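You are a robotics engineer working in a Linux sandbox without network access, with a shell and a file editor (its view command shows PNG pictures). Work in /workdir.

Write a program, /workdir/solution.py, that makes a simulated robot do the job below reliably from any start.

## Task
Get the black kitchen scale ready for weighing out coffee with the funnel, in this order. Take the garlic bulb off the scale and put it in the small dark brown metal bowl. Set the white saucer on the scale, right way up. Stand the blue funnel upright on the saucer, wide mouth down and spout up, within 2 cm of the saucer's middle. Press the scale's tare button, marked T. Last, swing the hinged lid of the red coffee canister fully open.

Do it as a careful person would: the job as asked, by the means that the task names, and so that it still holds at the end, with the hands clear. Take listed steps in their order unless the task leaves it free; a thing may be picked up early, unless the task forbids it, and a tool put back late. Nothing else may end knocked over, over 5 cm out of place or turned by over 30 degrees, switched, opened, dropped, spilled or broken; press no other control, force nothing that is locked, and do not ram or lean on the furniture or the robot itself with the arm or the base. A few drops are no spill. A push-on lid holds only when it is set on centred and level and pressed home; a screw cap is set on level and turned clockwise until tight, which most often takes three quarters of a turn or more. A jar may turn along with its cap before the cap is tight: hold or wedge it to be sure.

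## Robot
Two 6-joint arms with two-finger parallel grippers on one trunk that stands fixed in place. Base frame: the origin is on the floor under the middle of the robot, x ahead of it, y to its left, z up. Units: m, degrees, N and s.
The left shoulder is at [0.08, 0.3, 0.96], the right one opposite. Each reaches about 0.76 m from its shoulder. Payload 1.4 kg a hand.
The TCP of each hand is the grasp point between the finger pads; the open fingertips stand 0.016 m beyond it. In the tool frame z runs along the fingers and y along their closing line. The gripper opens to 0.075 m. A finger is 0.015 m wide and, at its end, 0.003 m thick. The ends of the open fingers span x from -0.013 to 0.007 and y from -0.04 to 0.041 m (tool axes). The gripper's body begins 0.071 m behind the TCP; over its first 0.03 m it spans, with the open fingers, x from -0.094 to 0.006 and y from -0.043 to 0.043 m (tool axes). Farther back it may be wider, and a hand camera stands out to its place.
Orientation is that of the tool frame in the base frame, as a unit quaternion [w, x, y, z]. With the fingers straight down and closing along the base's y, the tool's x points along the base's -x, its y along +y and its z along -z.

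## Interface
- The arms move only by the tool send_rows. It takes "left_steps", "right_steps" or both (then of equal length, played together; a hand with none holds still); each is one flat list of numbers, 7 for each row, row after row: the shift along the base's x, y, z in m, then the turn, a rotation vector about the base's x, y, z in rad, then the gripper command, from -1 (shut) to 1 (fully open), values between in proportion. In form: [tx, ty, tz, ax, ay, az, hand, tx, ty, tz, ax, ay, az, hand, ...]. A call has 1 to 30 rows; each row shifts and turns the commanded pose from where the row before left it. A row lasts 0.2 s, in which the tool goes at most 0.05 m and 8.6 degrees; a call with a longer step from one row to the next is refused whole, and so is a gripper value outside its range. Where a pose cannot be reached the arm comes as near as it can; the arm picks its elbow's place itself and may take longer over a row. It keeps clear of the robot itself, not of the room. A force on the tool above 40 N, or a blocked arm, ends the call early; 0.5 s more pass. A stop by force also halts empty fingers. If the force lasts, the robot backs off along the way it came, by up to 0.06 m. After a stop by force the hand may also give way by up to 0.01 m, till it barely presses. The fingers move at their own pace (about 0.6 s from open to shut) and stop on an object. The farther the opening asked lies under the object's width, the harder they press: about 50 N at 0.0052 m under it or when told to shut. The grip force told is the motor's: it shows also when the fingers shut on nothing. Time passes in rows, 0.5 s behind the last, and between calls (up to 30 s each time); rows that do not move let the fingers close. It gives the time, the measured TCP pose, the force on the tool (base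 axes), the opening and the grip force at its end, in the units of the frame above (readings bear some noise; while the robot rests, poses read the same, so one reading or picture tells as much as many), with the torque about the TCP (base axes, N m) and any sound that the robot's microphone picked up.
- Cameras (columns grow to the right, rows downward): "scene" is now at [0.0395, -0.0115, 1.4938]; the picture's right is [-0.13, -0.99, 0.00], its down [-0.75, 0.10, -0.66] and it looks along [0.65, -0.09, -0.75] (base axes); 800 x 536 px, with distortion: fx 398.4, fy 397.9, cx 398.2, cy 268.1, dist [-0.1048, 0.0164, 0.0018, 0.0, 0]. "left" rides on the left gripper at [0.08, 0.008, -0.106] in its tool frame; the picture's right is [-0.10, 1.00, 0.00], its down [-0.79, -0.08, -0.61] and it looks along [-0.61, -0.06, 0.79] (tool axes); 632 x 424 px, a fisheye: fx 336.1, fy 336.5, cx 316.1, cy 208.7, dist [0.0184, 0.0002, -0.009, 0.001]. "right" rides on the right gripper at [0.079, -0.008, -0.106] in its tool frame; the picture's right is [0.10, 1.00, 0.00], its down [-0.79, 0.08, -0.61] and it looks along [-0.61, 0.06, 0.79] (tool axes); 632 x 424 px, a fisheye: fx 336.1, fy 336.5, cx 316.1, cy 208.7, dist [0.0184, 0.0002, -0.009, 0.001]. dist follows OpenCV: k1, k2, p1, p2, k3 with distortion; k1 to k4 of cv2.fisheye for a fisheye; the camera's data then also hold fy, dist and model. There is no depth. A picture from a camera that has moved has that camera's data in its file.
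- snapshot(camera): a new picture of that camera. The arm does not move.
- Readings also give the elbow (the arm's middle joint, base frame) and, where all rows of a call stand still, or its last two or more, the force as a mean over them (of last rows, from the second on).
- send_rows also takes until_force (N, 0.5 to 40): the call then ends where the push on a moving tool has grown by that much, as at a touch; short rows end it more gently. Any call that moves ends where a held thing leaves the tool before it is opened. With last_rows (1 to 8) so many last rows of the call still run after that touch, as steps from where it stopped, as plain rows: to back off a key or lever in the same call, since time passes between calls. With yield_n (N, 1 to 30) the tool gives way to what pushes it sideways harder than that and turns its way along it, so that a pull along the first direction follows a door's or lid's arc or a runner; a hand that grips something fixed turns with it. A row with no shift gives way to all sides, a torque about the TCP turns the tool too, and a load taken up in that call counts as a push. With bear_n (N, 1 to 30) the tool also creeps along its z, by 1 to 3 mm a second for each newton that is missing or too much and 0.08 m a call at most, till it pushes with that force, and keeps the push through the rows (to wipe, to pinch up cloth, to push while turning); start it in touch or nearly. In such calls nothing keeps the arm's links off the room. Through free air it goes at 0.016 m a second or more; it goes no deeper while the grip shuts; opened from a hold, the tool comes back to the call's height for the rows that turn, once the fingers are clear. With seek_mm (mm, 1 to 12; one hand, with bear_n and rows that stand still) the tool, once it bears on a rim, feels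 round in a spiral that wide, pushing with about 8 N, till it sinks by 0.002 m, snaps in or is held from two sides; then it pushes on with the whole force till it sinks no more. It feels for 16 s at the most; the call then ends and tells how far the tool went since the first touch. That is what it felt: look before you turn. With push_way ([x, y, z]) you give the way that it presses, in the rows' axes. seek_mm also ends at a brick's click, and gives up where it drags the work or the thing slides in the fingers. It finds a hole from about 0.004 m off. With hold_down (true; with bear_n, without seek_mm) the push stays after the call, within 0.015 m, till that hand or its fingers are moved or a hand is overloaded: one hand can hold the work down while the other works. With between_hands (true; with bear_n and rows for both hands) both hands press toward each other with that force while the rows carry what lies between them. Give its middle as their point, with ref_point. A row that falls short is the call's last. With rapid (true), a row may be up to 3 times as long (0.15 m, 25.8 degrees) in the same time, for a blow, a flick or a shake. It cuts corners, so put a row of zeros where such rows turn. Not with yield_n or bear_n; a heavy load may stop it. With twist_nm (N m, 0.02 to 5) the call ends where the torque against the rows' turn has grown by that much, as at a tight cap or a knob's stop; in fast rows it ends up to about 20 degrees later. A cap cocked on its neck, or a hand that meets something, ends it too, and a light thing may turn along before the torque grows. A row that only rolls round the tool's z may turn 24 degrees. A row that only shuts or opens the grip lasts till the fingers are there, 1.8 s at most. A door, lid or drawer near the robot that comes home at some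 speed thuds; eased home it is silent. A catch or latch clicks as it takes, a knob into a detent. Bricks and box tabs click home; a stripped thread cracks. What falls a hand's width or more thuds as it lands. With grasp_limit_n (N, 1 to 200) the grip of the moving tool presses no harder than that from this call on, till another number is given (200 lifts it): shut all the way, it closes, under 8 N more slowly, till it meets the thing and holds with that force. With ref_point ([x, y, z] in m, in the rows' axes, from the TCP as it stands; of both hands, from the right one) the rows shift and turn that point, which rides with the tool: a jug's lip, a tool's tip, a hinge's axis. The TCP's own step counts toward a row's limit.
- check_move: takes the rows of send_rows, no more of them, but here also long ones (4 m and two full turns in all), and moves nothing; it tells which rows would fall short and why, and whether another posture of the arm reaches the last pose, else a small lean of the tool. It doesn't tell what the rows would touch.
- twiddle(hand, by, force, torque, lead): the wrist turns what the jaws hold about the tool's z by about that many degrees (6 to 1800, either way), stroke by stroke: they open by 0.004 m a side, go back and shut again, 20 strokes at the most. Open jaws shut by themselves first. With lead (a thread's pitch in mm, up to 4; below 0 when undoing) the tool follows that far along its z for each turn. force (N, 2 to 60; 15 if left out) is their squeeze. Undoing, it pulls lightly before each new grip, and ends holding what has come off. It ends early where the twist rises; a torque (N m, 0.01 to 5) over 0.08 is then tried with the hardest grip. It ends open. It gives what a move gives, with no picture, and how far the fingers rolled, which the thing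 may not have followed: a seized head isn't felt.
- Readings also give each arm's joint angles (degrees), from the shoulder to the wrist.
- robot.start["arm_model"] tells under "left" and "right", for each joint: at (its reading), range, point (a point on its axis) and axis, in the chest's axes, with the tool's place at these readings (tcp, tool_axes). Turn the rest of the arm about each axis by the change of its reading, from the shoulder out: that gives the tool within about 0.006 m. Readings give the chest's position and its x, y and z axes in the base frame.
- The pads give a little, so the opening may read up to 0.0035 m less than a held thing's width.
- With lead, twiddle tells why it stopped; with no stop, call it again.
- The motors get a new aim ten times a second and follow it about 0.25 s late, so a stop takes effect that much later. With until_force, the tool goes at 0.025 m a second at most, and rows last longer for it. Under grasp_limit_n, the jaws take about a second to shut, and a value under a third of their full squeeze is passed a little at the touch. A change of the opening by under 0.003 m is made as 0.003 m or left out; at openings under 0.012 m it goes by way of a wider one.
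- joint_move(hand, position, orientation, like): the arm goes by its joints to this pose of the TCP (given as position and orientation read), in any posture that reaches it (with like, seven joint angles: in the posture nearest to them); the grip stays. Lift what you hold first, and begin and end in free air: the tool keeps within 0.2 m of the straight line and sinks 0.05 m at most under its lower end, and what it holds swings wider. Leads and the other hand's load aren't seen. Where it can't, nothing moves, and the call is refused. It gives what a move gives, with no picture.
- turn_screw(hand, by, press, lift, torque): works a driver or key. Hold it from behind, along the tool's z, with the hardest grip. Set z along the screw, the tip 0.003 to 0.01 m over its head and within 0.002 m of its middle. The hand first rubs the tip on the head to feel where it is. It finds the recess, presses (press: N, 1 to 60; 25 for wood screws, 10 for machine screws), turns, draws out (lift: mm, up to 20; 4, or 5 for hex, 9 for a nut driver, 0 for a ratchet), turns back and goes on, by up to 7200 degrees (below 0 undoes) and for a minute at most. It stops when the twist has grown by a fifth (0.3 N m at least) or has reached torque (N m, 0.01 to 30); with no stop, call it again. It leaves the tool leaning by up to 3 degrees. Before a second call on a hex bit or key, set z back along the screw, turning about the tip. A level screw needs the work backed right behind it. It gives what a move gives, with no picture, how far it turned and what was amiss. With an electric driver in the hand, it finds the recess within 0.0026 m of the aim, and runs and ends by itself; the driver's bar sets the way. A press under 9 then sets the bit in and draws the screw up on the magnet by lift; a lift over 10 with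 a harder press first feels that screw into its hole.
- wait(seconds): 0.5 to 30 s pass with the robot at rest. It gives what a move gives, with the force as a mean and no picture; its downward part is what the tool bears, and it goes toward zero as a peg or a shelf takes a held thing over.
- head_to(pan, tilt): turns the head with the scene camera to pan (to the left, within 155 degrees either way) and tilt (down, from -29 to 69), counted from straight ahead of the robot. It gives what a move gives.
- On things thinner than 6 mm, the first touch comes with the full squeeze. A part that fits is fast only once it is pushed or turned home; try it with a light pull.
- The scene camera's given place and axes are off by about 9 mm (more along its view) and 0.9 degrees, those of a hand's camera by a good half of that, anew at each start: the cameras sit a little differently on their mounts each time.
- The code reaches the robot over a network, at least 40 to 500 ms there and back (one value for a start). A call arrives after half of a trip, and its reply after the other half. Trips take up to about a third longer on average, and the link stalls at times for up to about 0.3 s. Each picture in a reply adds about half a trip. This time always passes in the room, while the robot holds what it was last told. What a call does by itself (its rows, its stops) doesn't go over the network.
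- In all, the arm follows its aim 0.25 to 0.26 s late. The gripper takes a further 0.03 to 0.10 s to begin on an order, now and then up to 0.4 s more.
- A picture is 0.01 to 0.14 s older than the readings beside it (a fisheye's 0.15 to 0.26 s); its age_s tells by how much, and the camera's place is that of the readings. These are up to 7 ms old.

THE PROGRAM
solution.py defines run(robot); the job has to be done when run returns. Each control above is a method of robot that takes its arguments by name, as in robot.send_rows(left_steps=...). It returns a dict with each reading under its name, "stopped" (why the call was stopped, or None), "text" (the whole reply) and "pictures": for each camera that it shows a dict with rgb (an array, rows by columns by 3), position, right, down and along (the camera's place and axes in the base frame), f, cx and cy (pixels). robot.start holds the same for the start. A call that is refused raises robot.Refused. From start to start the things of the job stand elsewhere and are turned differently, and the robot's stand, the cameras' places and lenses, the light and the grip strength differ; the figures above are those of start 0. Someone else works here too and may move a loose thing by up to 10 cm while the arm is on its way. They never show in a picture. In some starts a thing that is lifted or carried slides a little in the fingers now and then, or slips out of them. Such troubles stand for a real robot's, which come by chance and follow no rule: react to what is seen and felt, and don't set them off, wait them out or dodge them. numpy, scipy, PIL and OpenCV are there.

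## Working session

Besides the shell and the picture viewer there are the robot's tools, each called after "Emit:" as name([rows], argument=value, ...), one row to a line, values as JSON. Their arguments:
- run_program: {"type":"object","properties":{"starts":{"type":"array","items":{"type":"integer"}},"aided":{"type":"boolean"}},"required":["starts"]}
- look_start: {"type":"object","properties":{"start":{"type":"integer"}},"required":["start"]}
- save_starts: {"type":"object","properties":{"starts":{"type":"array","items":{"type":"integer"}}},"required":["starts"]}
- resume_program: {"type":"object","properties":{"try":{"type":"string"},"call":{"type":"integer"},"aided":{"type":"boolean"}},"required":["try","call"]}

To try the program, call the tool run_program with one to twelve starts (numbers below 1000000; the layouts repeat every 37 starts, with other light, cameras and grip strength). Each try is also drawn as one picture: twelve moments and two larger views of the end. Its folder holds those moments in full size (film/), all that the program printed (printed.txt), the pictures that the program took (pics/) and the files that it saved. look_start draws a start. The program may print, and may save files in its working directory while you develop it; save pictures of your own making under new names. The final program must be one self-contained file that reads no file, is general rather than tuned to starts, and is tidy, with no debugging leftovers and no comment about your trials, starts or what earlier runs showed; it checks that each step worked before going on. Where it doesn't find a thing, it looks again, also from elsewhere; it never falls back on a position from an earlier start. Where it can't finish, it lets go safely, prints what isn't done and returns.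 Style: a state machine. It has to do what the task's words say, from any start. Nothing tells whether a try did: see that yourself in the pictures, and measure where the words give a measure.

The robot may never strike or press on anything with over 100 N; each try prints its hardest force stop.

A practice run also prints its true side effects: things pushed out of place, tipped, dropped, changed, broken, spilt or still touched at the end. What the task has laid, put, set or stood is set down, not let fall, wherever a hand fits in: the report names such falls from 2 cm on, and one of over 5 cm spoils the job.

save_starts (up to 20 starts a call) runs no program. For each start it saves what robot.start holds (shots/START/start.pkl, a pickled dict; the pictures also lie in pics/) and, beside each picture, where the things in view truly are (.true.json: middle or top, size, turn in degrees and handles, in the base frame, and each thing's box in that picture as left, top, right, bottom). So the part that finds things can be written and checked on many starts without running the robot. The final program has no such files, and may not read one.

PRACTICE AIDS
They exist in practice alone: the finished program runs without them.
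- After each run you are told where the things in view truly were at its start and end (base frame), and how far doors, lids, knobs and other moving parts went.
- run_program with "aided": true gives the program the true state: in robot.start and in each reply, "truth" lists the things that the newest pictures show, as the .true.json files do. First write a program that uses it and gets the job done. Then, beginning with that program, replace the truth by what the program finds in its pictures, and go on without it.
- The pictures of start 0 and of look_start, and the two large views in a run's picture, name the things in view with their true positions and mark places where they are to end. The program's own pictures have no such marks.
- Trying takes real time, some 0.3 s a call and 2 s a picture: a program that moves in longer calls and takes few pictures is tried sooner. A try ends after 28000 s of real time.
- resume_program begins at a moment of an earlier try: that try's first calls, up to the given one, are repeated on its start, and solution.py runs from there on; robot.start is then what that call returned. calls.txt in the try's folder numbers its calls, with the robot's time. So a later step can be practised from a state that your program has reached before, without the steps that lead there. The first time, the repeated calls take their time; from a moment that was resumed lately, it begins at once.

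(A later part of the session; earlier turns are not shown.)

View /workdir/pics/z.png

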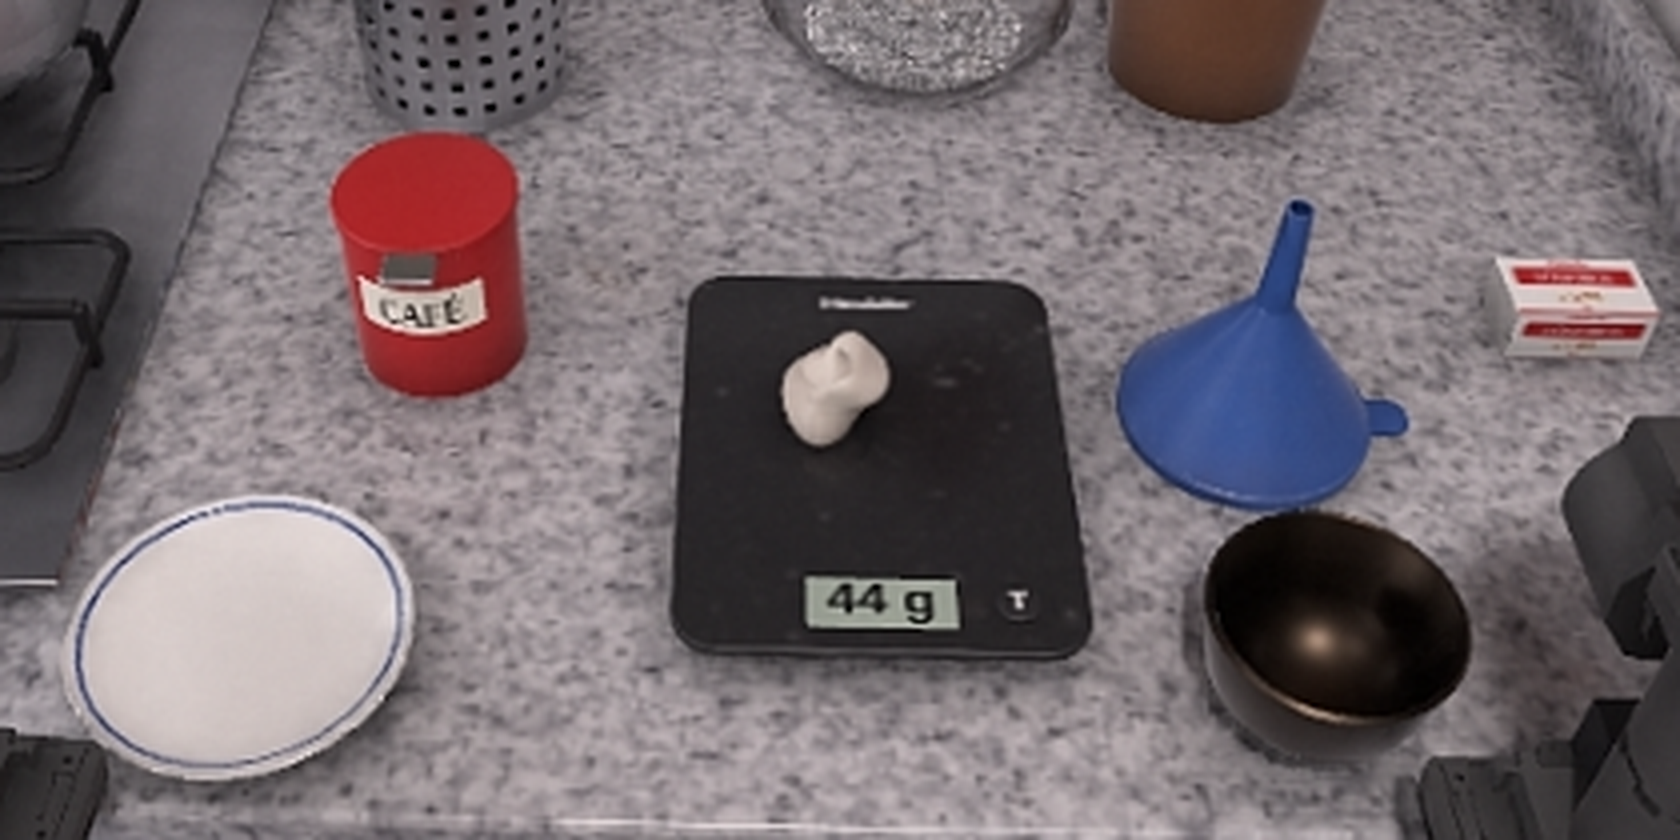

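```bash
mkdir -p /workdir/dev && cd /workdir/dev && cat > kin.py <<'E'
import numpy as np, pickle
from scipy.spatial.transform import Rotation as Rot
from scipy.optimize import least_squares
def rv(v): return Rot.from_rotvec(v).as_matrix()
def quat(q): return Rot.from_quat([q[1],q[2],q[3],q[0]]).as_matrix()
class Arm:
    def __init__(s,start,side):
        m=start['arm_model'][side]; s.at=np.array(m['at']); s.rng=np.array(m['range']); s.pt=np.array(m['point'])+np.array(start['chest position']); s.ax=np.array(m['axis'])
        s.tcp=np.array(m['tcp'])+np.array(start['chest position']); s.R=np.array(m['tool_axes']).T
        s.idx=[0,1,3,4,5,6]
    def fk(s,q,full=False):
        R=np.eye(3); t=np.zeros(3); pts=[];axs=[]
        for i in s.idx:
            pts.append(R@s.pt[i]+t); axs.append(R@s.ax[i])
            Ri=rv(s.ax[i]/np.linalg.norm(s.ax[i])*np.radians(q[i]-s.at[i]))
            t=t+R@(s.pt[i]-Ri@s.pt[i]); R=R@Ri
        if full: return R@s.tcp+t,R@s.R,np.array(pts),np.array(axs)
        return R@s.tcp+t,R@s.R
    def ik(s,p,R,q0=None):
        q=np.array(s.at if q0 is None else q0,float)
        for it in range(80):
            pp,RR,pts,axs=s.fk(q,True)
            e=np.r_[p-pp,0.2*Rot.from_matrix(R@RR.T).as_rotvec()]
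            if np.linalg.norm(e)<1e-4: break
            J=np.vstack([np.cross(axs,pp-pts).T,0.2*axs.T])
            d=J.T@np.linalg.solve(J@J.T+1e-4*np.eye(6),e)
            d*=min(1,0.4/np.abs(d).max())
            q[s.idx]=np.clip(q[s.idx]+np.degrees(d),s.rng[s.idx,0],s.rng[s.idx,1])
        return q,np.linalg.norm(e)
def tool(az,tilt,roll=0):
    R0=np.diag([-1.,1,-1])
    return rv([0,0,np.radians(az)])@rv([0,-np.radians(tilt),0])@R0@rv([0,0,np.radians(roll)])
if __name__=='__main__':
    st=pickle.load(open('../shots/0/start.pkl','rb'))
    a=Arm(st,'right')
    for z in (0.92,0.936,1.0,1.05,1.1):
      for tilt in (0,15,30,40,45,50,55,60,70,80,90):
        ok=[]
        q=None
        for r in np.arange(0.15,0.85,0.005):
            qq,e=a.ik(np.array([0.06+r,-0.3,z]),tool(0,tilt),q)
            if e<1e-3: ok.append((r,qq[3],qq[4])); q=qq
        ok=np.array(ok)
        print(z,tilt,'r from yaw axis %.3f..%.3f'%(ok[0,0],ok[-1,0]),'elbow/wrist at max',ok[-1,1:].round(), 'at -2cm',ok[-5,1:].round())
E
python3 kin.py
```

```text
0.92 0 r from yaw axis 0.150..0.440 elbow/wrist at max [37. 87.] at -2cm [53. 81.]
0.92 15 r from yaw axis 0.150..0.515 elbow/wrist at max [14. 84.] at -2cm [44. 70.]
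0.92 30 r from yaw axis 0.150..0.580 elbow/wrist at max [24. 63.] at -2cm [46. 52.]
0.92 40 r from yaw axis 0.150..0.625 elbow/wrist at max [25. 50.] at -2cm [47. 40.]
0.92 45 r from yaw axis 0.150..0.650 elbow/wrist at max [14. 49.] at -2cm [44. 34.]
0.92 50 r from yaw axis 0.150..0.670 elbow/wrist at max [19. 40.] at -2cm [45. 27.]
0.92 55 r from yaw axis 0.150..0.690 elbow/wrist at max [18. 34.] at -2cm [45. 21.]
0.92 60 r from yaw axis 0.170..0.710 elbow/wrist at max [14. 29.] at -2cm [44. 14.]
0.92 70 r from yaw axis 0.210..0.740 elbow/wrist at max [18. 13.] at -2cm [46. -0.]
0.92 80 r from yaw axis 0.325..0.760 elbow/wrist at max [27. -5.] at -2cm [ 48. -16.]
0.92 90 r from yaw axis 0.425..0.775 elbow/wrist at max [ 23. -18.] at -2cm [ 47. -30.]
0.936 0 r from yaw axis 0.150..0.425 elbow/wrist at max [44. 86.] at -2cm [57. 81.]
0.936 15 r from yaw axis 0.150..0.505 elbow/wrist at max [24. 81.] at -2cm [46. 71.]
0.936 30 r from yaw axis 0.150..0.575 elbow/wrist at max [19. 67.] at -2cm [45. 55.]
0.936 40 r from yaw axis 0.150..0.620 elbow/wrist at max [22. 53.] at -2cm [46. 42.]
0.936 45 r from yaw axis 0.150..0.645 elbow/wrist at max [14. 51.] at -2cm [44. 37.]
0.936 50 r from yaw axis 0.150..0.665 elbow/wrist at max [18. 42.] at -2cm [45. 29.]
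0.936 55 r from yaw axis 0.150..0.685 elbow/wrist at max [20. 35.] at -2cm [46. 23.]
0.936 60 r from yaw axis 0.165..0.705 elbow/wrist at max [14. 31.] at -2cm [45. 16.]
0.936 70 r from yaw axis 0.205..0.735 elbow/wrist at max [25. 12.] at -2cm [47.  1.]
0.936 80 r from yaw axis 0.310..0.760 elbow/wrist at max [23. -2.] at -2cm [ 47. -14.]
0.936 90 r from yaw axis 0.355..0.775 elbow/wrist at max [ 22. -16.] at -2cm [ 47. -28.]
1.0 0 r from yaw axis 0.150..0.355 elbow/wrist at max [62. 88.] at -2cm [70. 85.]
1.0 15 r from yaw axis 0.150..0.465 elbow/wrist at max [30. 87.] at -2cm [47. 79.]
1.0 30 r from yaw axis 0.150..0.540 elbow/wrist at max [23. 73.] at -2cm [45. 63.]
1.0 40 r from yaw axis 0.150..0.590 elbow/wrist at max [21. 62.] at -2cm [44. 51.]
1.0 45 r from yaw axis 0.150..0.615 elbow/wrist at max [19. 57.] at -2cm [44. 45.]
1.0 50 r from yaw axis 0.150..0.640 elbow/wrist at max [14. 52.] at -2cm [43. 38.]
1.0 55 r from yaw axis 0.150..0.660 elbow/wrist at max [22. 41.] at -2cm [45. 31.]
1.0 60 r from yaw axis 0.150..0.680 elbow/wrist at max [26. 33.] at -2cm [47. 23.]
1.0 70 r from yaw axis 0.170..0.720 elbow/wrist at max [19. 22.] at -2cm [45.  9.]
1.0 80 r from yaw axis 0.210..0.750 elbow/wrist at max [15. 10.] at -2cm [45. -5.]
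1.0 90 r from yaw axis 0.240..0.770 elbow/wrist at max [14. -4.] at -2cm [ 45. -20.]Traceback (most recent call last):
  File "/workdir/dev/kin.py", line 44, in <module>
    print(z,tilt,'r from yaw axis %.3f..%.3f'%(ok[0,0],ok[-1,0]),'elbow/wrist at max',ok[-1,1:].round(), 'at -2cm',ok[-5,1:].round())
                                               ~~^^^^^
IndexError: too many indices for array: array is 1-dimensional, but 2 were indexed
```

```bash
cd /workdir && cat > dev/xlib.py <<'E'
import numpy as np, pickle, os, sys
from scipy.spatial.transform import Rotation as Rot
from kin import *
np.set_printoptions(precision=4,suppress=True,linewidth=160)
class X:
    def __init__(s,robot):
        s.r=robot; s.last=robot.start; s.log=[]
        s.cmd={h:(np.array(robot.start[h+'_position']),quat(robot.start[h+'_orientation'])) for h in('left','right')}
        s.g={h:robot.start[h+'_grip_width']/0.075*2-1 for h in ('left','right')}
        s.g={h:float(np.clip(v,-1,1)) for h,v in s.g.items()}
        s.rec('start',robot.start)
    def rec(s,tag,r):
        s.last=r; s.log.append((tag,r)); return r
    def pose(s,h): return np.array(s.last[h+'_position']),quat(s.last[h+'_orientation'])
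    def rows(s,h,p,R,g=None,v=0.04,w=7.,n=None):
        p0,R0=s.cmd[h]; R=R0 if R is None else R; p=p0 if p is None else np.array(p,float)
        d=p-p0; a=Rot.from_matrix(R@R0.T).as_rotvec()
        n=n or max(1,int(np.ceil(max(np.linalg.norm(d)/v,np.degrees(np.linalg.norm(a))/w))))
        if g is not None: s.g[h]=g
        s.cmd[h]=(p,R)
        return [list(d/n)+list(a/n)+[s.g[h]] for _ in range(n)]
    def move(s,h,p=None,R=None,g=None,v=0.04,w=7.,n=None,tag='',**kw):
        rows=s.rows(h,p,R,g,v,w,n)
        for i in range(0,len(rows),30):
            r=s.rec('move'+tag,s.r.send_rows(**{h+'_steps':[float(x) for row in rows[i:i+30] for x in row]},**kw))
            if r['stopped']: break
        s.show(h,tag); return r
    def show(s,h,tag=''):
        r=s.last;p,R=s.pose(h)
        print(len(s.log)-1,tag,h,'t=%.1f'%r['clock'],'p',p,'err mm',((p-s.cmd[h][0])*1000).round(1),'rot',np.degrees(Rot.from_matrix(R@s.cmd[h][1].T).as_rotvec()).round(1),'F',r[h+'_ft_force'],'w',r[h+'_grip_width'],r[h+'_gripper_force'],r['stopped'] or '',list(r.get('pictures',{})))
    def snap(s,c,tag=''):
        return s.rec('snap'+tag,s.r.snapshot(camera=c))
    def save(s,name='log.pkl'):
        pickle.dump(s.log,open(name,'wb'))
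    def truth(s,name):
        for tag,r in s.log[::-1]:
            t=r.get('truth')
            if t:
                t=t['things'] if isinstance(t,dict) else t
                for o in t:
                    if o['name']==name: return o
E
cat > solution.py <<'E'
import sys,os
sys.path.insert(0,'/workdir/dev')
print(os.getcwd(), os.listdir('.'), os.path.exists('/workdir/dev'))
from xlib import *
def run(robot):
    x=X(robot)
    print([a for a in dir(robot) if not a.startswith('_')])
    print(type(robot.start['truth']), str(robot.start['truth'])[:300])
    r=x.move('left',[0.30,0.3,1.03],tool(0,10))
    print(r['text']); print(r.keys())
    x.move('right',[0.30,-0.3,1.03],tool(0,10))
    r=x.snap('scene'); print(r['text']); print(r.keys())
    x.move('left',[0.45,0.25,1.08],tool(-10,20))
    x.snap('left'); x.snap('scene')
    x.move('left',[0.52,0.15,1.05],tool(-20,35))
    x.snap('left'); x.snap('scene')
    x.move('left',[0.58,0.10,1.0],tool(-20,40))
    x.snap('left'); x.snap('scene')
    x.move('left',[0.58,0.25,1.05],tool(0,45))
    x.snap('left'); x.snap('scene')
    x.move('left',[0.45,0.2,1.1],tool(-60,80,0))
    x.move('right',[0.45,-0.1,1.1],tool(40,50,0))
    x.snap('left'); x.snap('right'); x.snap('scene')
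    x.save()
E
```

```text
(no output)
```

Emit:
run_program(starts=[0], aided=true)

```text
start 0: the program ran to its end; ended at 14 s after 20 calls; force stops 0; side effects: none; picture: runs/003_start0/film.png
truly, at the start (base frame, m): garlic middle [0.637, 0.076, 0.936], turned -56.0 degrees; copper bowl middle [0.524, -0.221, 0.93], turned 85.0 degrees; saucer middle [0.51, 0.262, 0.911], turned -78.0 degrees; kitchen scale pan top [0.648, 0.05, 0.918], turned -90.0 degrees; funnel middle [0.729, -0.134, 0.962], turned -90.0 degrees; kitchen scale tare button middle [0.544, -0.005, 0.919], slid to -0.0 (shut 0.0, open 0.002); coffee canister lid middle [0.708, 0.25, 0.989], turned to -0.0 degrees (shut 0.0, open 105.0); silicone pot grip middle [0.4, -0.492, 1.051], turned -90.0 degrees; silicone pot grip middle [0.4, -0.575, 1.051], turned -90.0 degrees; oven function knob middle [0.441, -0.527, 1.18], turned to 0.0 degrees (shut 0.0, open 120.0); printed tea towel middle [0.4, -0.682, 0.968], its own corners [[0.39, -0.624, 0.824], [0.395, -0.733, 0.823], [0.403, -0.736, 0.862], [0.409, -0.625, 0.859]], 6% lying open; coffee canister middle [0.71, 0.25, 0.942], turned -90.0 degrees; kitchen scale middle [0.63, 0.05, 0.909], turned -90.0 degrees; matches box middle [0.73, -0.29, 0.915], turned -90.0 degrees; oven door middle [0.458, -0.697, 0.888], turned to -0.0 degrees (shut 0.0, open 88.0); front right gas knob middle [0.61, 0.6, 0.919], turned to 0.0 degrees (shut 0.0, open 180.0)
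truly, at the end (base frame, m): garlic middle [0.637, 0.076, 0.936], turned -56.0 degrees; copper bowl middle [0.524, -0.221, 0.93], turned 85.0 degrees; saucer middle [0.51, 0.262, 0.911], turned -78.0 degrees; kitchen scale pan top [0.648, 0.05, 0.918], turned -90.0 degrees; funnel middle [0.729, -0.134, 0.962], turned -90.0 degrees; kitchen scale tare button middle [0.544, -0.005, 0.919], slid to -0.0 (shut 0.0, open 0.002); coffee canister lid middle [0.708, 0.25, 0.989], turned to -0.0 degrees (shut 0.0, open 105.0); kitchen scale middle [0.63, 0.05, 0.909], turned -90.0 degrees; coffee canister middle [0.71, 0.25, 0.942], turned -90.0 degrees; strainer middle [0.65, -0.373, 1.291], turned -90.0 degrees; matches box middle [0.73, -0.29, 0.915], turned -90.0 degrees; silicone pot grip middle [0.4, -0.492, 1.051], turned -90.0 degrees; spatula middle [0.883, 0.236, 1.039], turned -126.0 degrees; oven function knob middle [0.441, -0.527, 1.18], turned to 0.0 degrees (shut 0.0, open 120.0); spatula middle [0.892, 0.296, 1.027], turned -141.0 degrees; wooden spoon middle [0.897, -0.148, 1.05], turned -162.0 degrees
truly, parts that move: kitchen scale tare button slides from 0 (shut) to 2 (open) mm: -0 at the start, -0 to -0 on the way, -0 at the end; coffee canister lid turns from 0 (shut) to 105 (open) degrees: -0 at the start, -0 to -0 on the way, -0 at the end; oven function knob turns from 0 (shut) to 120 (open) degrees: 0 at the start, 0 to 0 on the way, 0 at the end; oven door turns from 0 (shut) to 88 (open) degrees: -0 at the start, -0 to -0 on the way, -0 at the end; front right gas knob turns from 0 (shut) to 180 (open) degrees: 0 at the start, 0 to 0 on the way, 0 at the end; utensil unit top drawer slides from 0 (shut) to 430 (open) mm: 0 at the start, 0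 to 0 on the way, 0 at the end; kettle whistle turns from 0 (shut) to 70 (open) degrees: -0 at the start, -0 to -0 on the way, -0 at the end
tilt': 0, 'foot_top_z': [0.918, 0.954]}, {'name': 'copper bowl', 'centre': [0.524, -0.221, 0.93], 'size': [0.1, 0.095, 0.061], 'yaw': 85.0, 'tilt': 0, 'foot_top_z': [0.9, 0.961]}, {'name': 'saucer', 'c
1  left t=1.4 p [0.3008 0.3007 1.0268] err mm [ 0.8  0.7 -3.2] rot [-0.1  0.7  0.2] F [2.2, -0.3, 0.0] w 0.075 0.0  []
clock: 1.4
left_position: [0.3008, 0.3007, 1.0268]
left_orientation: [0.081, -0.002, 0.997, -0.001]
left_ft_force: [2.2, -0.3, 0.0]
left_torque: [0.03, -0.03, 0.03]
left_grip_width: 0.075
left_gripper_force: 0.0
left_joint angles: [-0.3, -4.8, 0.0, 97.6, 77.9, 89.8, -0.1]
left_elbow: [0.058, 0.3, 1.223]
right_position: [0.3063, -0.3015, 0.8843]
right_orientation: [0.002, -0.003, 1.0, -0.004]
right_ft_force: [0.4, -0.2, 0.5]
right_torque: [0.02, 0.01, 0.01]
right_grip_width: 0.075
right_gripper_force: 0.0
right_joint angles: [0.0, 8.0, 0.0, 118.3, 53.5, 90.4, -0.3]
right_elbow: [0.117, -0.3, 1.2207]
left joints allow a turn about the tool's z of: [120.0, -120.0]
chest position: [0.0001, 0.0002, 0.9601]
chest axes: [[1.0, 0.0, 0.0], [0.0, 1.0, 0.0], [0.0, 0.0, 1.0]]
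head pan, tilt: [-7.6, 49.0]
dict_keys(['stopped', 'text', 'clock', 'left_position', 'left_orientation', 'left_ft_force', 'left_torque', 'left_grip_width', 'left_gripper_force', 'left_joint angles', 'left_elbow', 'right_position', 'right_orientation', 'right_ft_force', 'right_torque', 'right_grip_width', 'right_gripper_force', 'right_joint angles', 'right_elbow', "left joints allow a turn about the tool's z of", 'chest position', 'chest axes', 'head pan, tilt', 'truth', 'pictures'])
2  right t=2.8 p [ 0.3005 -0.3001  1.0267] err mm [ 0.5 -0.1 -3.3] rot [-0.1  0.7  0.2] F [-0.9, -0.3, -2.7] w 0.075 0.0  []
taken
dict_keys(['stopped', 'text', 'taken', 'truth', 'pictures'])
4  left t=4.5 p [0.4507 0.2518 1.0828] err mm [0.7 1.8 2.8] rot [ 0.3 -1.   0.6] F [-6.4, 1.0, -4.7] w 0.075 0.0  []
7  left t=6.1 p [0.5181 0.151  1.0565] err mm [-1.9  1.   6.5] rot [-0.2 -0.3  0.3] F [-6.0, 1.2, -2.3] w 0.075 0.1  []
10  left t=7.5 p [0.5798 0.1018 1.0043] err mm [-0.2  1.8  4.3] rot [-0.3 -0.3 -0.2] F [8.4, -3.0, 4.4] w 0.075 0.1  []
13  left t=9.1 p [0.5802 0.2466 1.0438] err mm [ 0.2 -3.4 -6.2] rot [ 0.1  0.7 -0.6] F [8.9, -1.9, 3.4] w 0.075 0.1  []
16  left t=11.9 p [0.4513 0.1994 1.098 ] err mm [ 1.3 -0.6 -2. ] rot [-0.1  0.7  0.1] F [4.6, 1.1, 1.2] w 0.075 0.1  []
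17  right t=14.1 p [ 0.4481 -0.1033  1.0994] err mm [-1.9 -3.3 -0.6] rot [-0.3  0.9 -0.8] F [-5.2, -3.1, -3.9] w 0.075 0.1  []
```

```bash
cd /workdir; ls runs/003_start0 runs/003_start0/*; head -c 700 runs/003_start0/printed.txt; cat runs/003_start0/calls.txt | cut -c1-150
```

```text
runs/003_start0/calls.txt
runs/003_start0/film.png
runs/003_start0/log.pkl
runs/003_start0/printed.txt
runs/003_start0/solution.py

runs/003_start0:
calls.txt
film
film.png
log.pkl
pics
printed.txt
solution.py

runs/003_start0/film:
00_0s.png
01_3s.png
02_3s.png
03_5s.png
04_6s.png
05_6s.png
06_8s.png
07_8s.png
08_9s.png
09_14s.png
10_14s.png
11_14s.png

runs/003_start0/pics:
000_left.json
000_left.png
000_right.json
000_right.png
000_scene.json
000_scene.png
003_scene.json
003_scene.png
005_left.json
005_left.png
006_scene.json
006_scene.png
008_left.json
008_left.png
009_scene.json
009_scene.png
011_left.json
011_left.png
012_scene.json
012_scene.png
014_left.json
014_left.png
015_scene.json
015_scene.png
018_left.json
018_left.png
019_right.json
019_right.png
020_scene.json
020_scene.png
/workdir/runs/003_start0 ['.link', 'solution.py', 'printed.txt', 'pics'] True
['Refused', 'start']
<class 'list'> [{'name': 'garlic', 'centre': [0.637, 0.076, 0.936], 'size': [0.048, 0.048, 0.036], 'yaw': -56.0, 'tilt': 0, 'foot_top_z': [0.918, 0.954]}, {'name': 'copper bowl', 'centre': [0.524, -0.221, 0.93], 'size': [0.1, 0.095, 0.061], 'yaw': 85.0, 'tilt': 0, 'foot_top_z': [0.9, 0.961]}, {'name': 'saucer', 'c
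1  left t=1.4 p [0.3008 0.3007 1.0268] err mm [ 0.8  0.7 -3.2] rot [-0.1  0.7  0.2] F [2.2, -0.3, 0.0] w 0.075 0.0  []
clock: 1.4
left_position: [0.3008, 0.3007, 1.0268]
left_orientation: [0.081, -0.002, 0.997, -0.001]
left_ft_force: [2.2, -0.3, 0.0]
left_torque: [0.03, -0.03, 0.03]
l1 1.4 s send_rows
2 2.8 s send_rows
3 2.8 s snapshot
4 4.5 s send_rows
5 4.5 s snapshot
6 4.6 s snapshot
7 6.1 s send_rows
8 6.1 s snapshot
9 6.3 s snapshot
10 7.5 s send_rows
11 7.6 s snapshot
12 7.7 s snapshot
13 9.1 s send_rows
14 9.2 s snapshot
15 9.3 s snapshot
16 11.9 s send_rows
17 14.1 s send_rows
18 14.2 s snapshot
19 14.3 s snapshot
20 14.4 s snapshot
```

View /workdir/runs/003_start0/film.png

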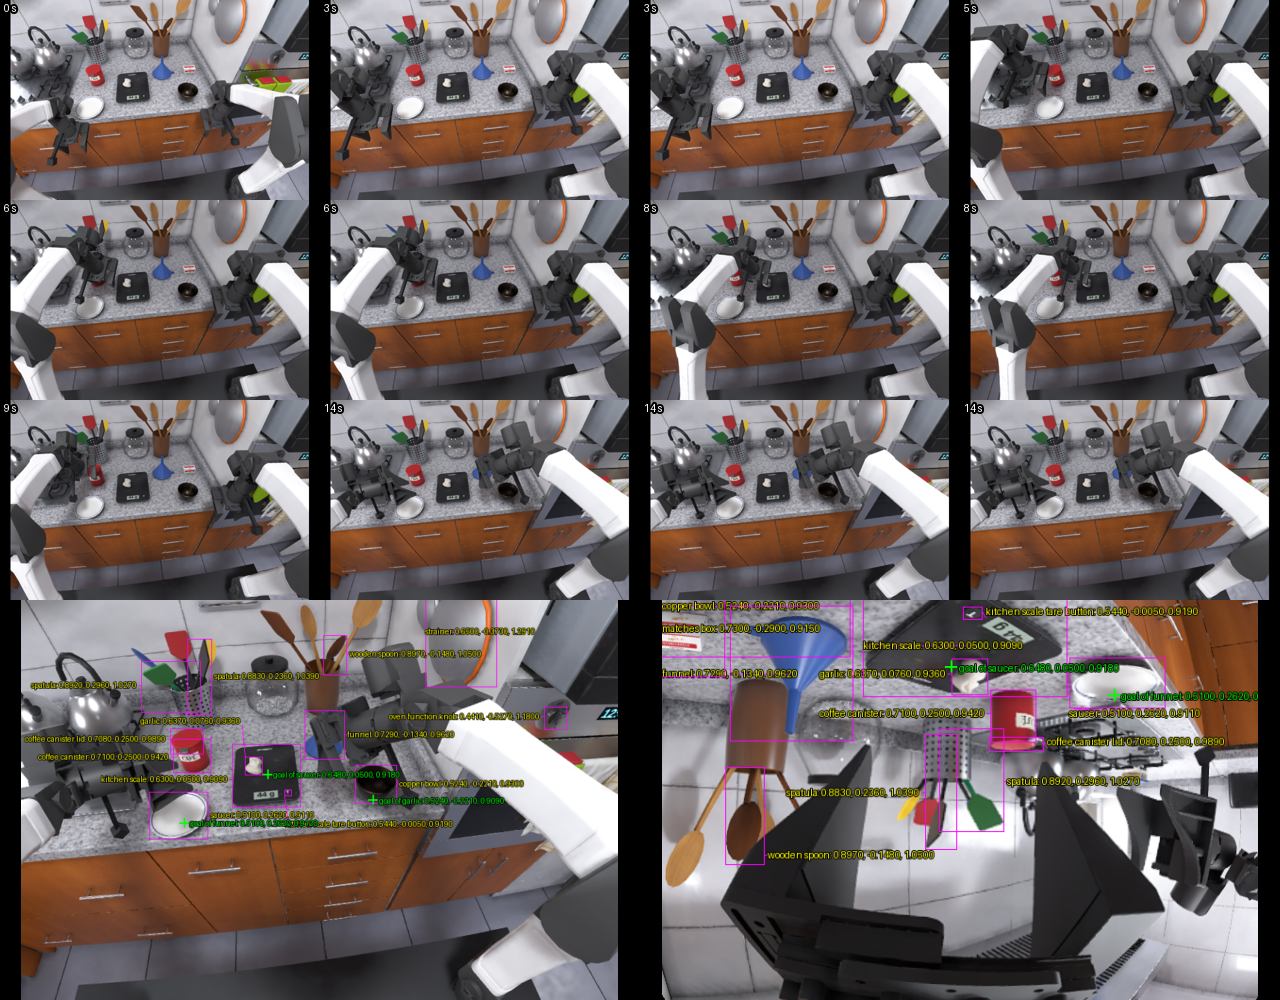

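```bash
cd /workdir; cat > dev/mont.py <<'E'
import sys,glob
from PIL import Image, ImageDraw
def mont(files,out,cols=2,scale=1.0):
    ims=[]
    for f in files:
        im=Image.open(f).convert('RGB')
        if im.size==(632,424): im=im.rotate(180)
        if scale!=1: im=im.resize((int(im.width*scale),int(im.height*scale)),Image.LANCZOS)
        ImageDraw.Draw(im).text((3,3),f.split('/')[-1],fill=(255,255,0)); ims.append(im)
    w=max(i.width for i in ims);h=max(i.height for i in ims)
    M=Image.new('RGB',(w*cols,h*((len(ims)+cols-1)//cols)))
    for k,i in enumerate(ims): M.paste(i,((k%cols)*w,(k//cols)*h))
    M.save(out)
if __name__=='__main__':
    mont(sys.argv[3:],'/workdir/pics/m.png',int(sys.argv[1]),float(sys.argv[2]))
E
python3 dev/mont.py 2 1 runs/003_start0/pics/0{05,08,11,14,18}_left.png runs/003_start0/pics/019_right.png
```

```text
(no output)
```

View /workdir/pics/m.png

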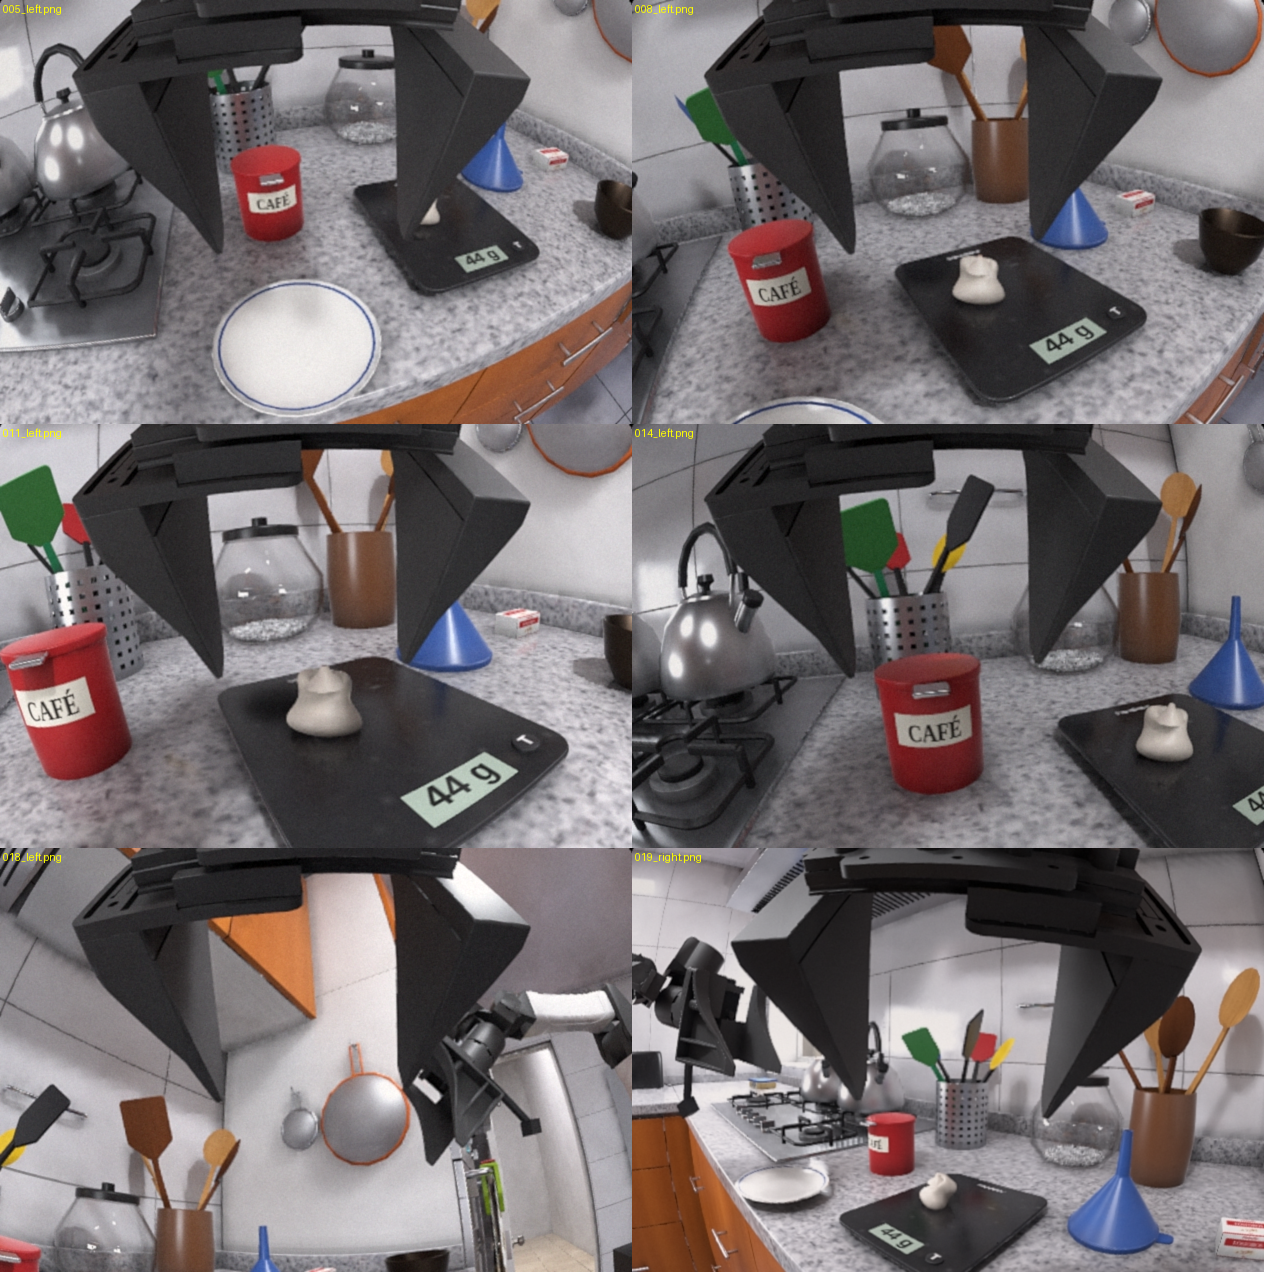

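```bash
cd /workdir/dev; cat > cam.py <<'E'
import numpy as np, cv2
from scipy.spatial.transform import Rotation as Rot
def rv(v): return Rot.from_rotvec(v).as_matrix()
class Cam:
    def __init__(s,p):
        s.rgb=p['rgb']; s.pos=np.array(p['position'],float)
        U,_,V=np.linalg.svd(np.array([p['right'],p['down'],p['along']],float).T); s.R=U@V
        s.f=np.array([p['f'],p.get('fy',p['f'])]); s.c=np.array([p['cx'],p['cy']]); s.k=np.array(p['dist'],float); s.fish=p.get('model')=='fisheye'
    def copy(s):
        import copy; return copy.copy(s)
    def local(s,X):
        if s.fish:
            r=np.hypot(X[...,0],X[...,1])+1e-12; t=np.arctan2(r,X[...,2]); t2=np.minimum(t,1.4)**2; k=s.k
            u=X[...,:2]*(t*(1+t2*(k[0]+t2*(k[1]+t2*(k[2]+t2*k[3]))))/r)[...,None]
        else:
            z=np.maximum(X[...,2],1e-3); x=X[...,0]/z; y=X[...,1]/z; r2=np.minimum(x*x+y*y,2.5); k=s.k
            g=1+r2*(k[0]+r2*(k[1]+r2*k[4]))
            u=np.stack([x*g+2*k[2]*x*y+k[3]*(r2+2*x*x),y*g+k[2]*(r2+2*y*y)+2*k[3]*x*y],-1)
        return u*s.f+s.c
    def proj(s,P): return s.local((np.asarray(P,float)-s.pos)@s.R)
    def rays(s,uv):
        uv=np.asarray(uv,float); u=(uv-s.c)/s.f; k=s.k
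        if s.fish:
            d=np.linalg.norm(u,axis=-1)+1e-12; t=d.copy()
            for _ in range(8): t2=t*t; t=d/(1+t2*(k[0]+t2*(k[1]+t2*(k[2]+t2*k[3]))))
            X=np.concatenate([u*(np.sin(t)/d)[...,None],np.cos(t)[...,None]],-1)
        else:
            X=np.concatenate([u,np.ones(u.shape[:-1]+(1,))],-1)
            for _ in range(15): X[...,:2]+=(uv-s.local(X))/s.f
            X/=np.linalg.norm(X,axis=-1,keepdims=True)
        return X@s.R.T
    def onz(s,uv,z):
        d=s.rays(uv); return s.pos+d*((z-s.pos[2])/d[...,2])[...,None]
    def top(s,x0,x1,y0,y1,z,res):
        xs=np.arange(x1,x0,-res); ys=np.arange(y1,y0,-res)
        P=np.stack(np.broadcast_arrays(xs[:,None],ys[None,:],z),-1)
        uv=s.proj(P).astype(np.float32)
        return cv2.remap(s.rgb,uv[...,0],uv[...,1],cv2.INTER_CUBIC)
E
cat > t1.py <<'E'
import pickle
from cam import *
log=pickle.load(open('../runs/003_start0/log.pkl','rb'))
ims=[]
for i,c in [(3,'scene'),(5,'left'),(8,'left'),(11,'left')]:
    cam=Cam(log[i][1]['pictures'][c])
    t=cam.top(0.38,0.88,-0.2,0.42,0.9,0.001)
    for x in np.arange(0.4,0.88,0.1): cv2.line(t,(0,int((0.88-x)*1000)),(620,int((0.88-x)*1000)),(255,255,0))
    for y in np.arange(-0.1,0.42,0.1): cv2.line(t,(int((0.42-y)*1000),0),(int((0.42-y)*1000),500),(255,255,0))
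    cv2.rectangle(t,(420-135,880-740),(420+35,880-520),(255,0,255))
    ims.append(t)
cv2.imwrite('../pics/m.png',np.vstack([np.hstack(ims[:2]),np.hstack(ims[2:])])[...,::-1])
E
python3 t1.py
```

```text
(no output)
```

View /workdir/pics/m.png

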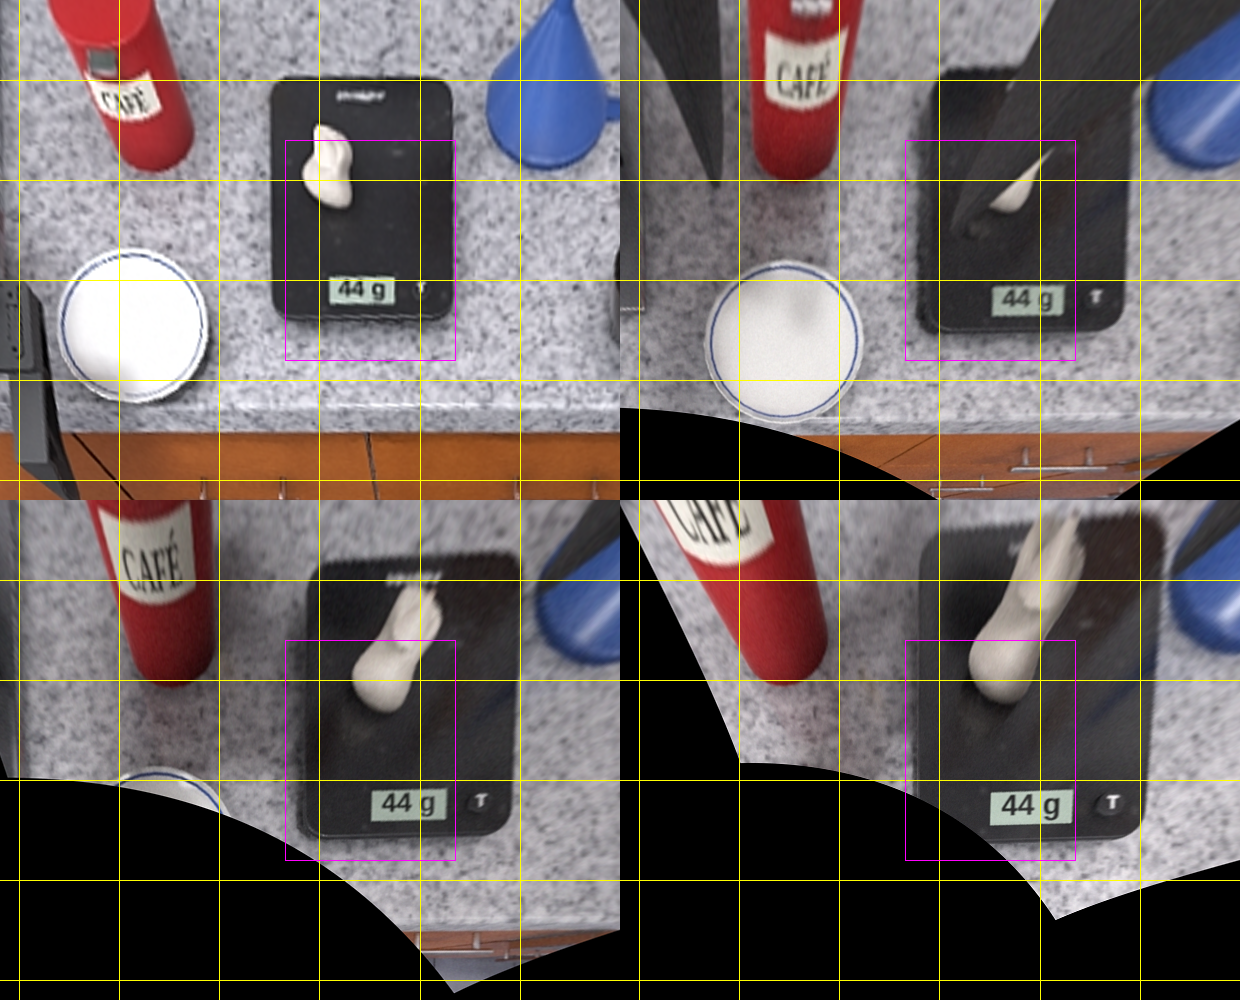

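```bash
cd /workdir && cat > solution.py <<'E'
import sys,os
sys.path.insert(0,'/workdir/dev')
from xlib import *
def run(robot):
    x=X(robot)
    sc=np.array(x.truth('kitchen scale')['centre'])
    rng=np.random.default_rng(1)
    for h,s in (('left',1),('right',-1)):
        x.move(h,[0.28,0.3*s,1.06],tool(0,20))
    x.snap('scene')
    for h,s in (('left',1),('right',-1)):
        arm=Arm(robot.start,h)
        n=0
        while n<22:
            p=np.array([rng.uniform(0.3,0.66),s*rng.uniform(-0.08,0.3),rng.uniform(0.98,1.12)])
            az=np.degrees(np.arctan2(p[1]-0.3*s,p[0]-0.06))+rng.uniform(-35,35)
            R=tool(az,rng.uniform(0,60),rng.uniform(-100,100)*(rng.random()<0.6))
            c=p+R@[0.08,0,-0.106]; al=R@[-0.61,0,0.79]; dn=R@[-0.79,0,-0.61]
            d=sc-c; d/=np.linalg.norm(d)
            if d@al<0.8 or d@dn>-0.1 or d@dn<-0.45: continue
            p0,R0=x.cmd[h]; a=Rot.from_matrix(R@R0.T).as_rotvec(); q=np.array(x.last[h+'_joint angles']); ok=True
            for t in np.linspace(0.1,1,10):
                pp=p0+(p-p0)*t; RR=rv(a*t)@R0
                q,e=arm.ik(pp,RR,q)
                if e>1e-3 or q[3]<30: ok=False;break
                for u in ([0,0,0.016],[0.08,0,-0.106],[0,0.06,-0.07],[0,-0.06,-0.07]):
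                    w=pp+RR@u
                    lim=0.99
                    if np.hypot(*(w-x.truth('funnel')['centre'])[:2])<0.1: lim=1.07
                    if np.hypot(*(w-x.truth('coffee canister')['centre'])[:2])<0.1: lim=1.03
                    if np.hypot(*(w-x.truth('copper bowl')['centre'])[:2])<0.1: lim=1.0
                    if w[2]<lim or w[1]<sc[1]-0.38 or s*w[1]<-0.15: ok=False
            if not ok: continue
            x.move(h,p,R,v=0.045,w=8); x.snap(h); n+=1
        x.move(h,[0.28,0.3*s,1.06],tool(0,20))
    x.save()
E
```

```text
(no output)
```

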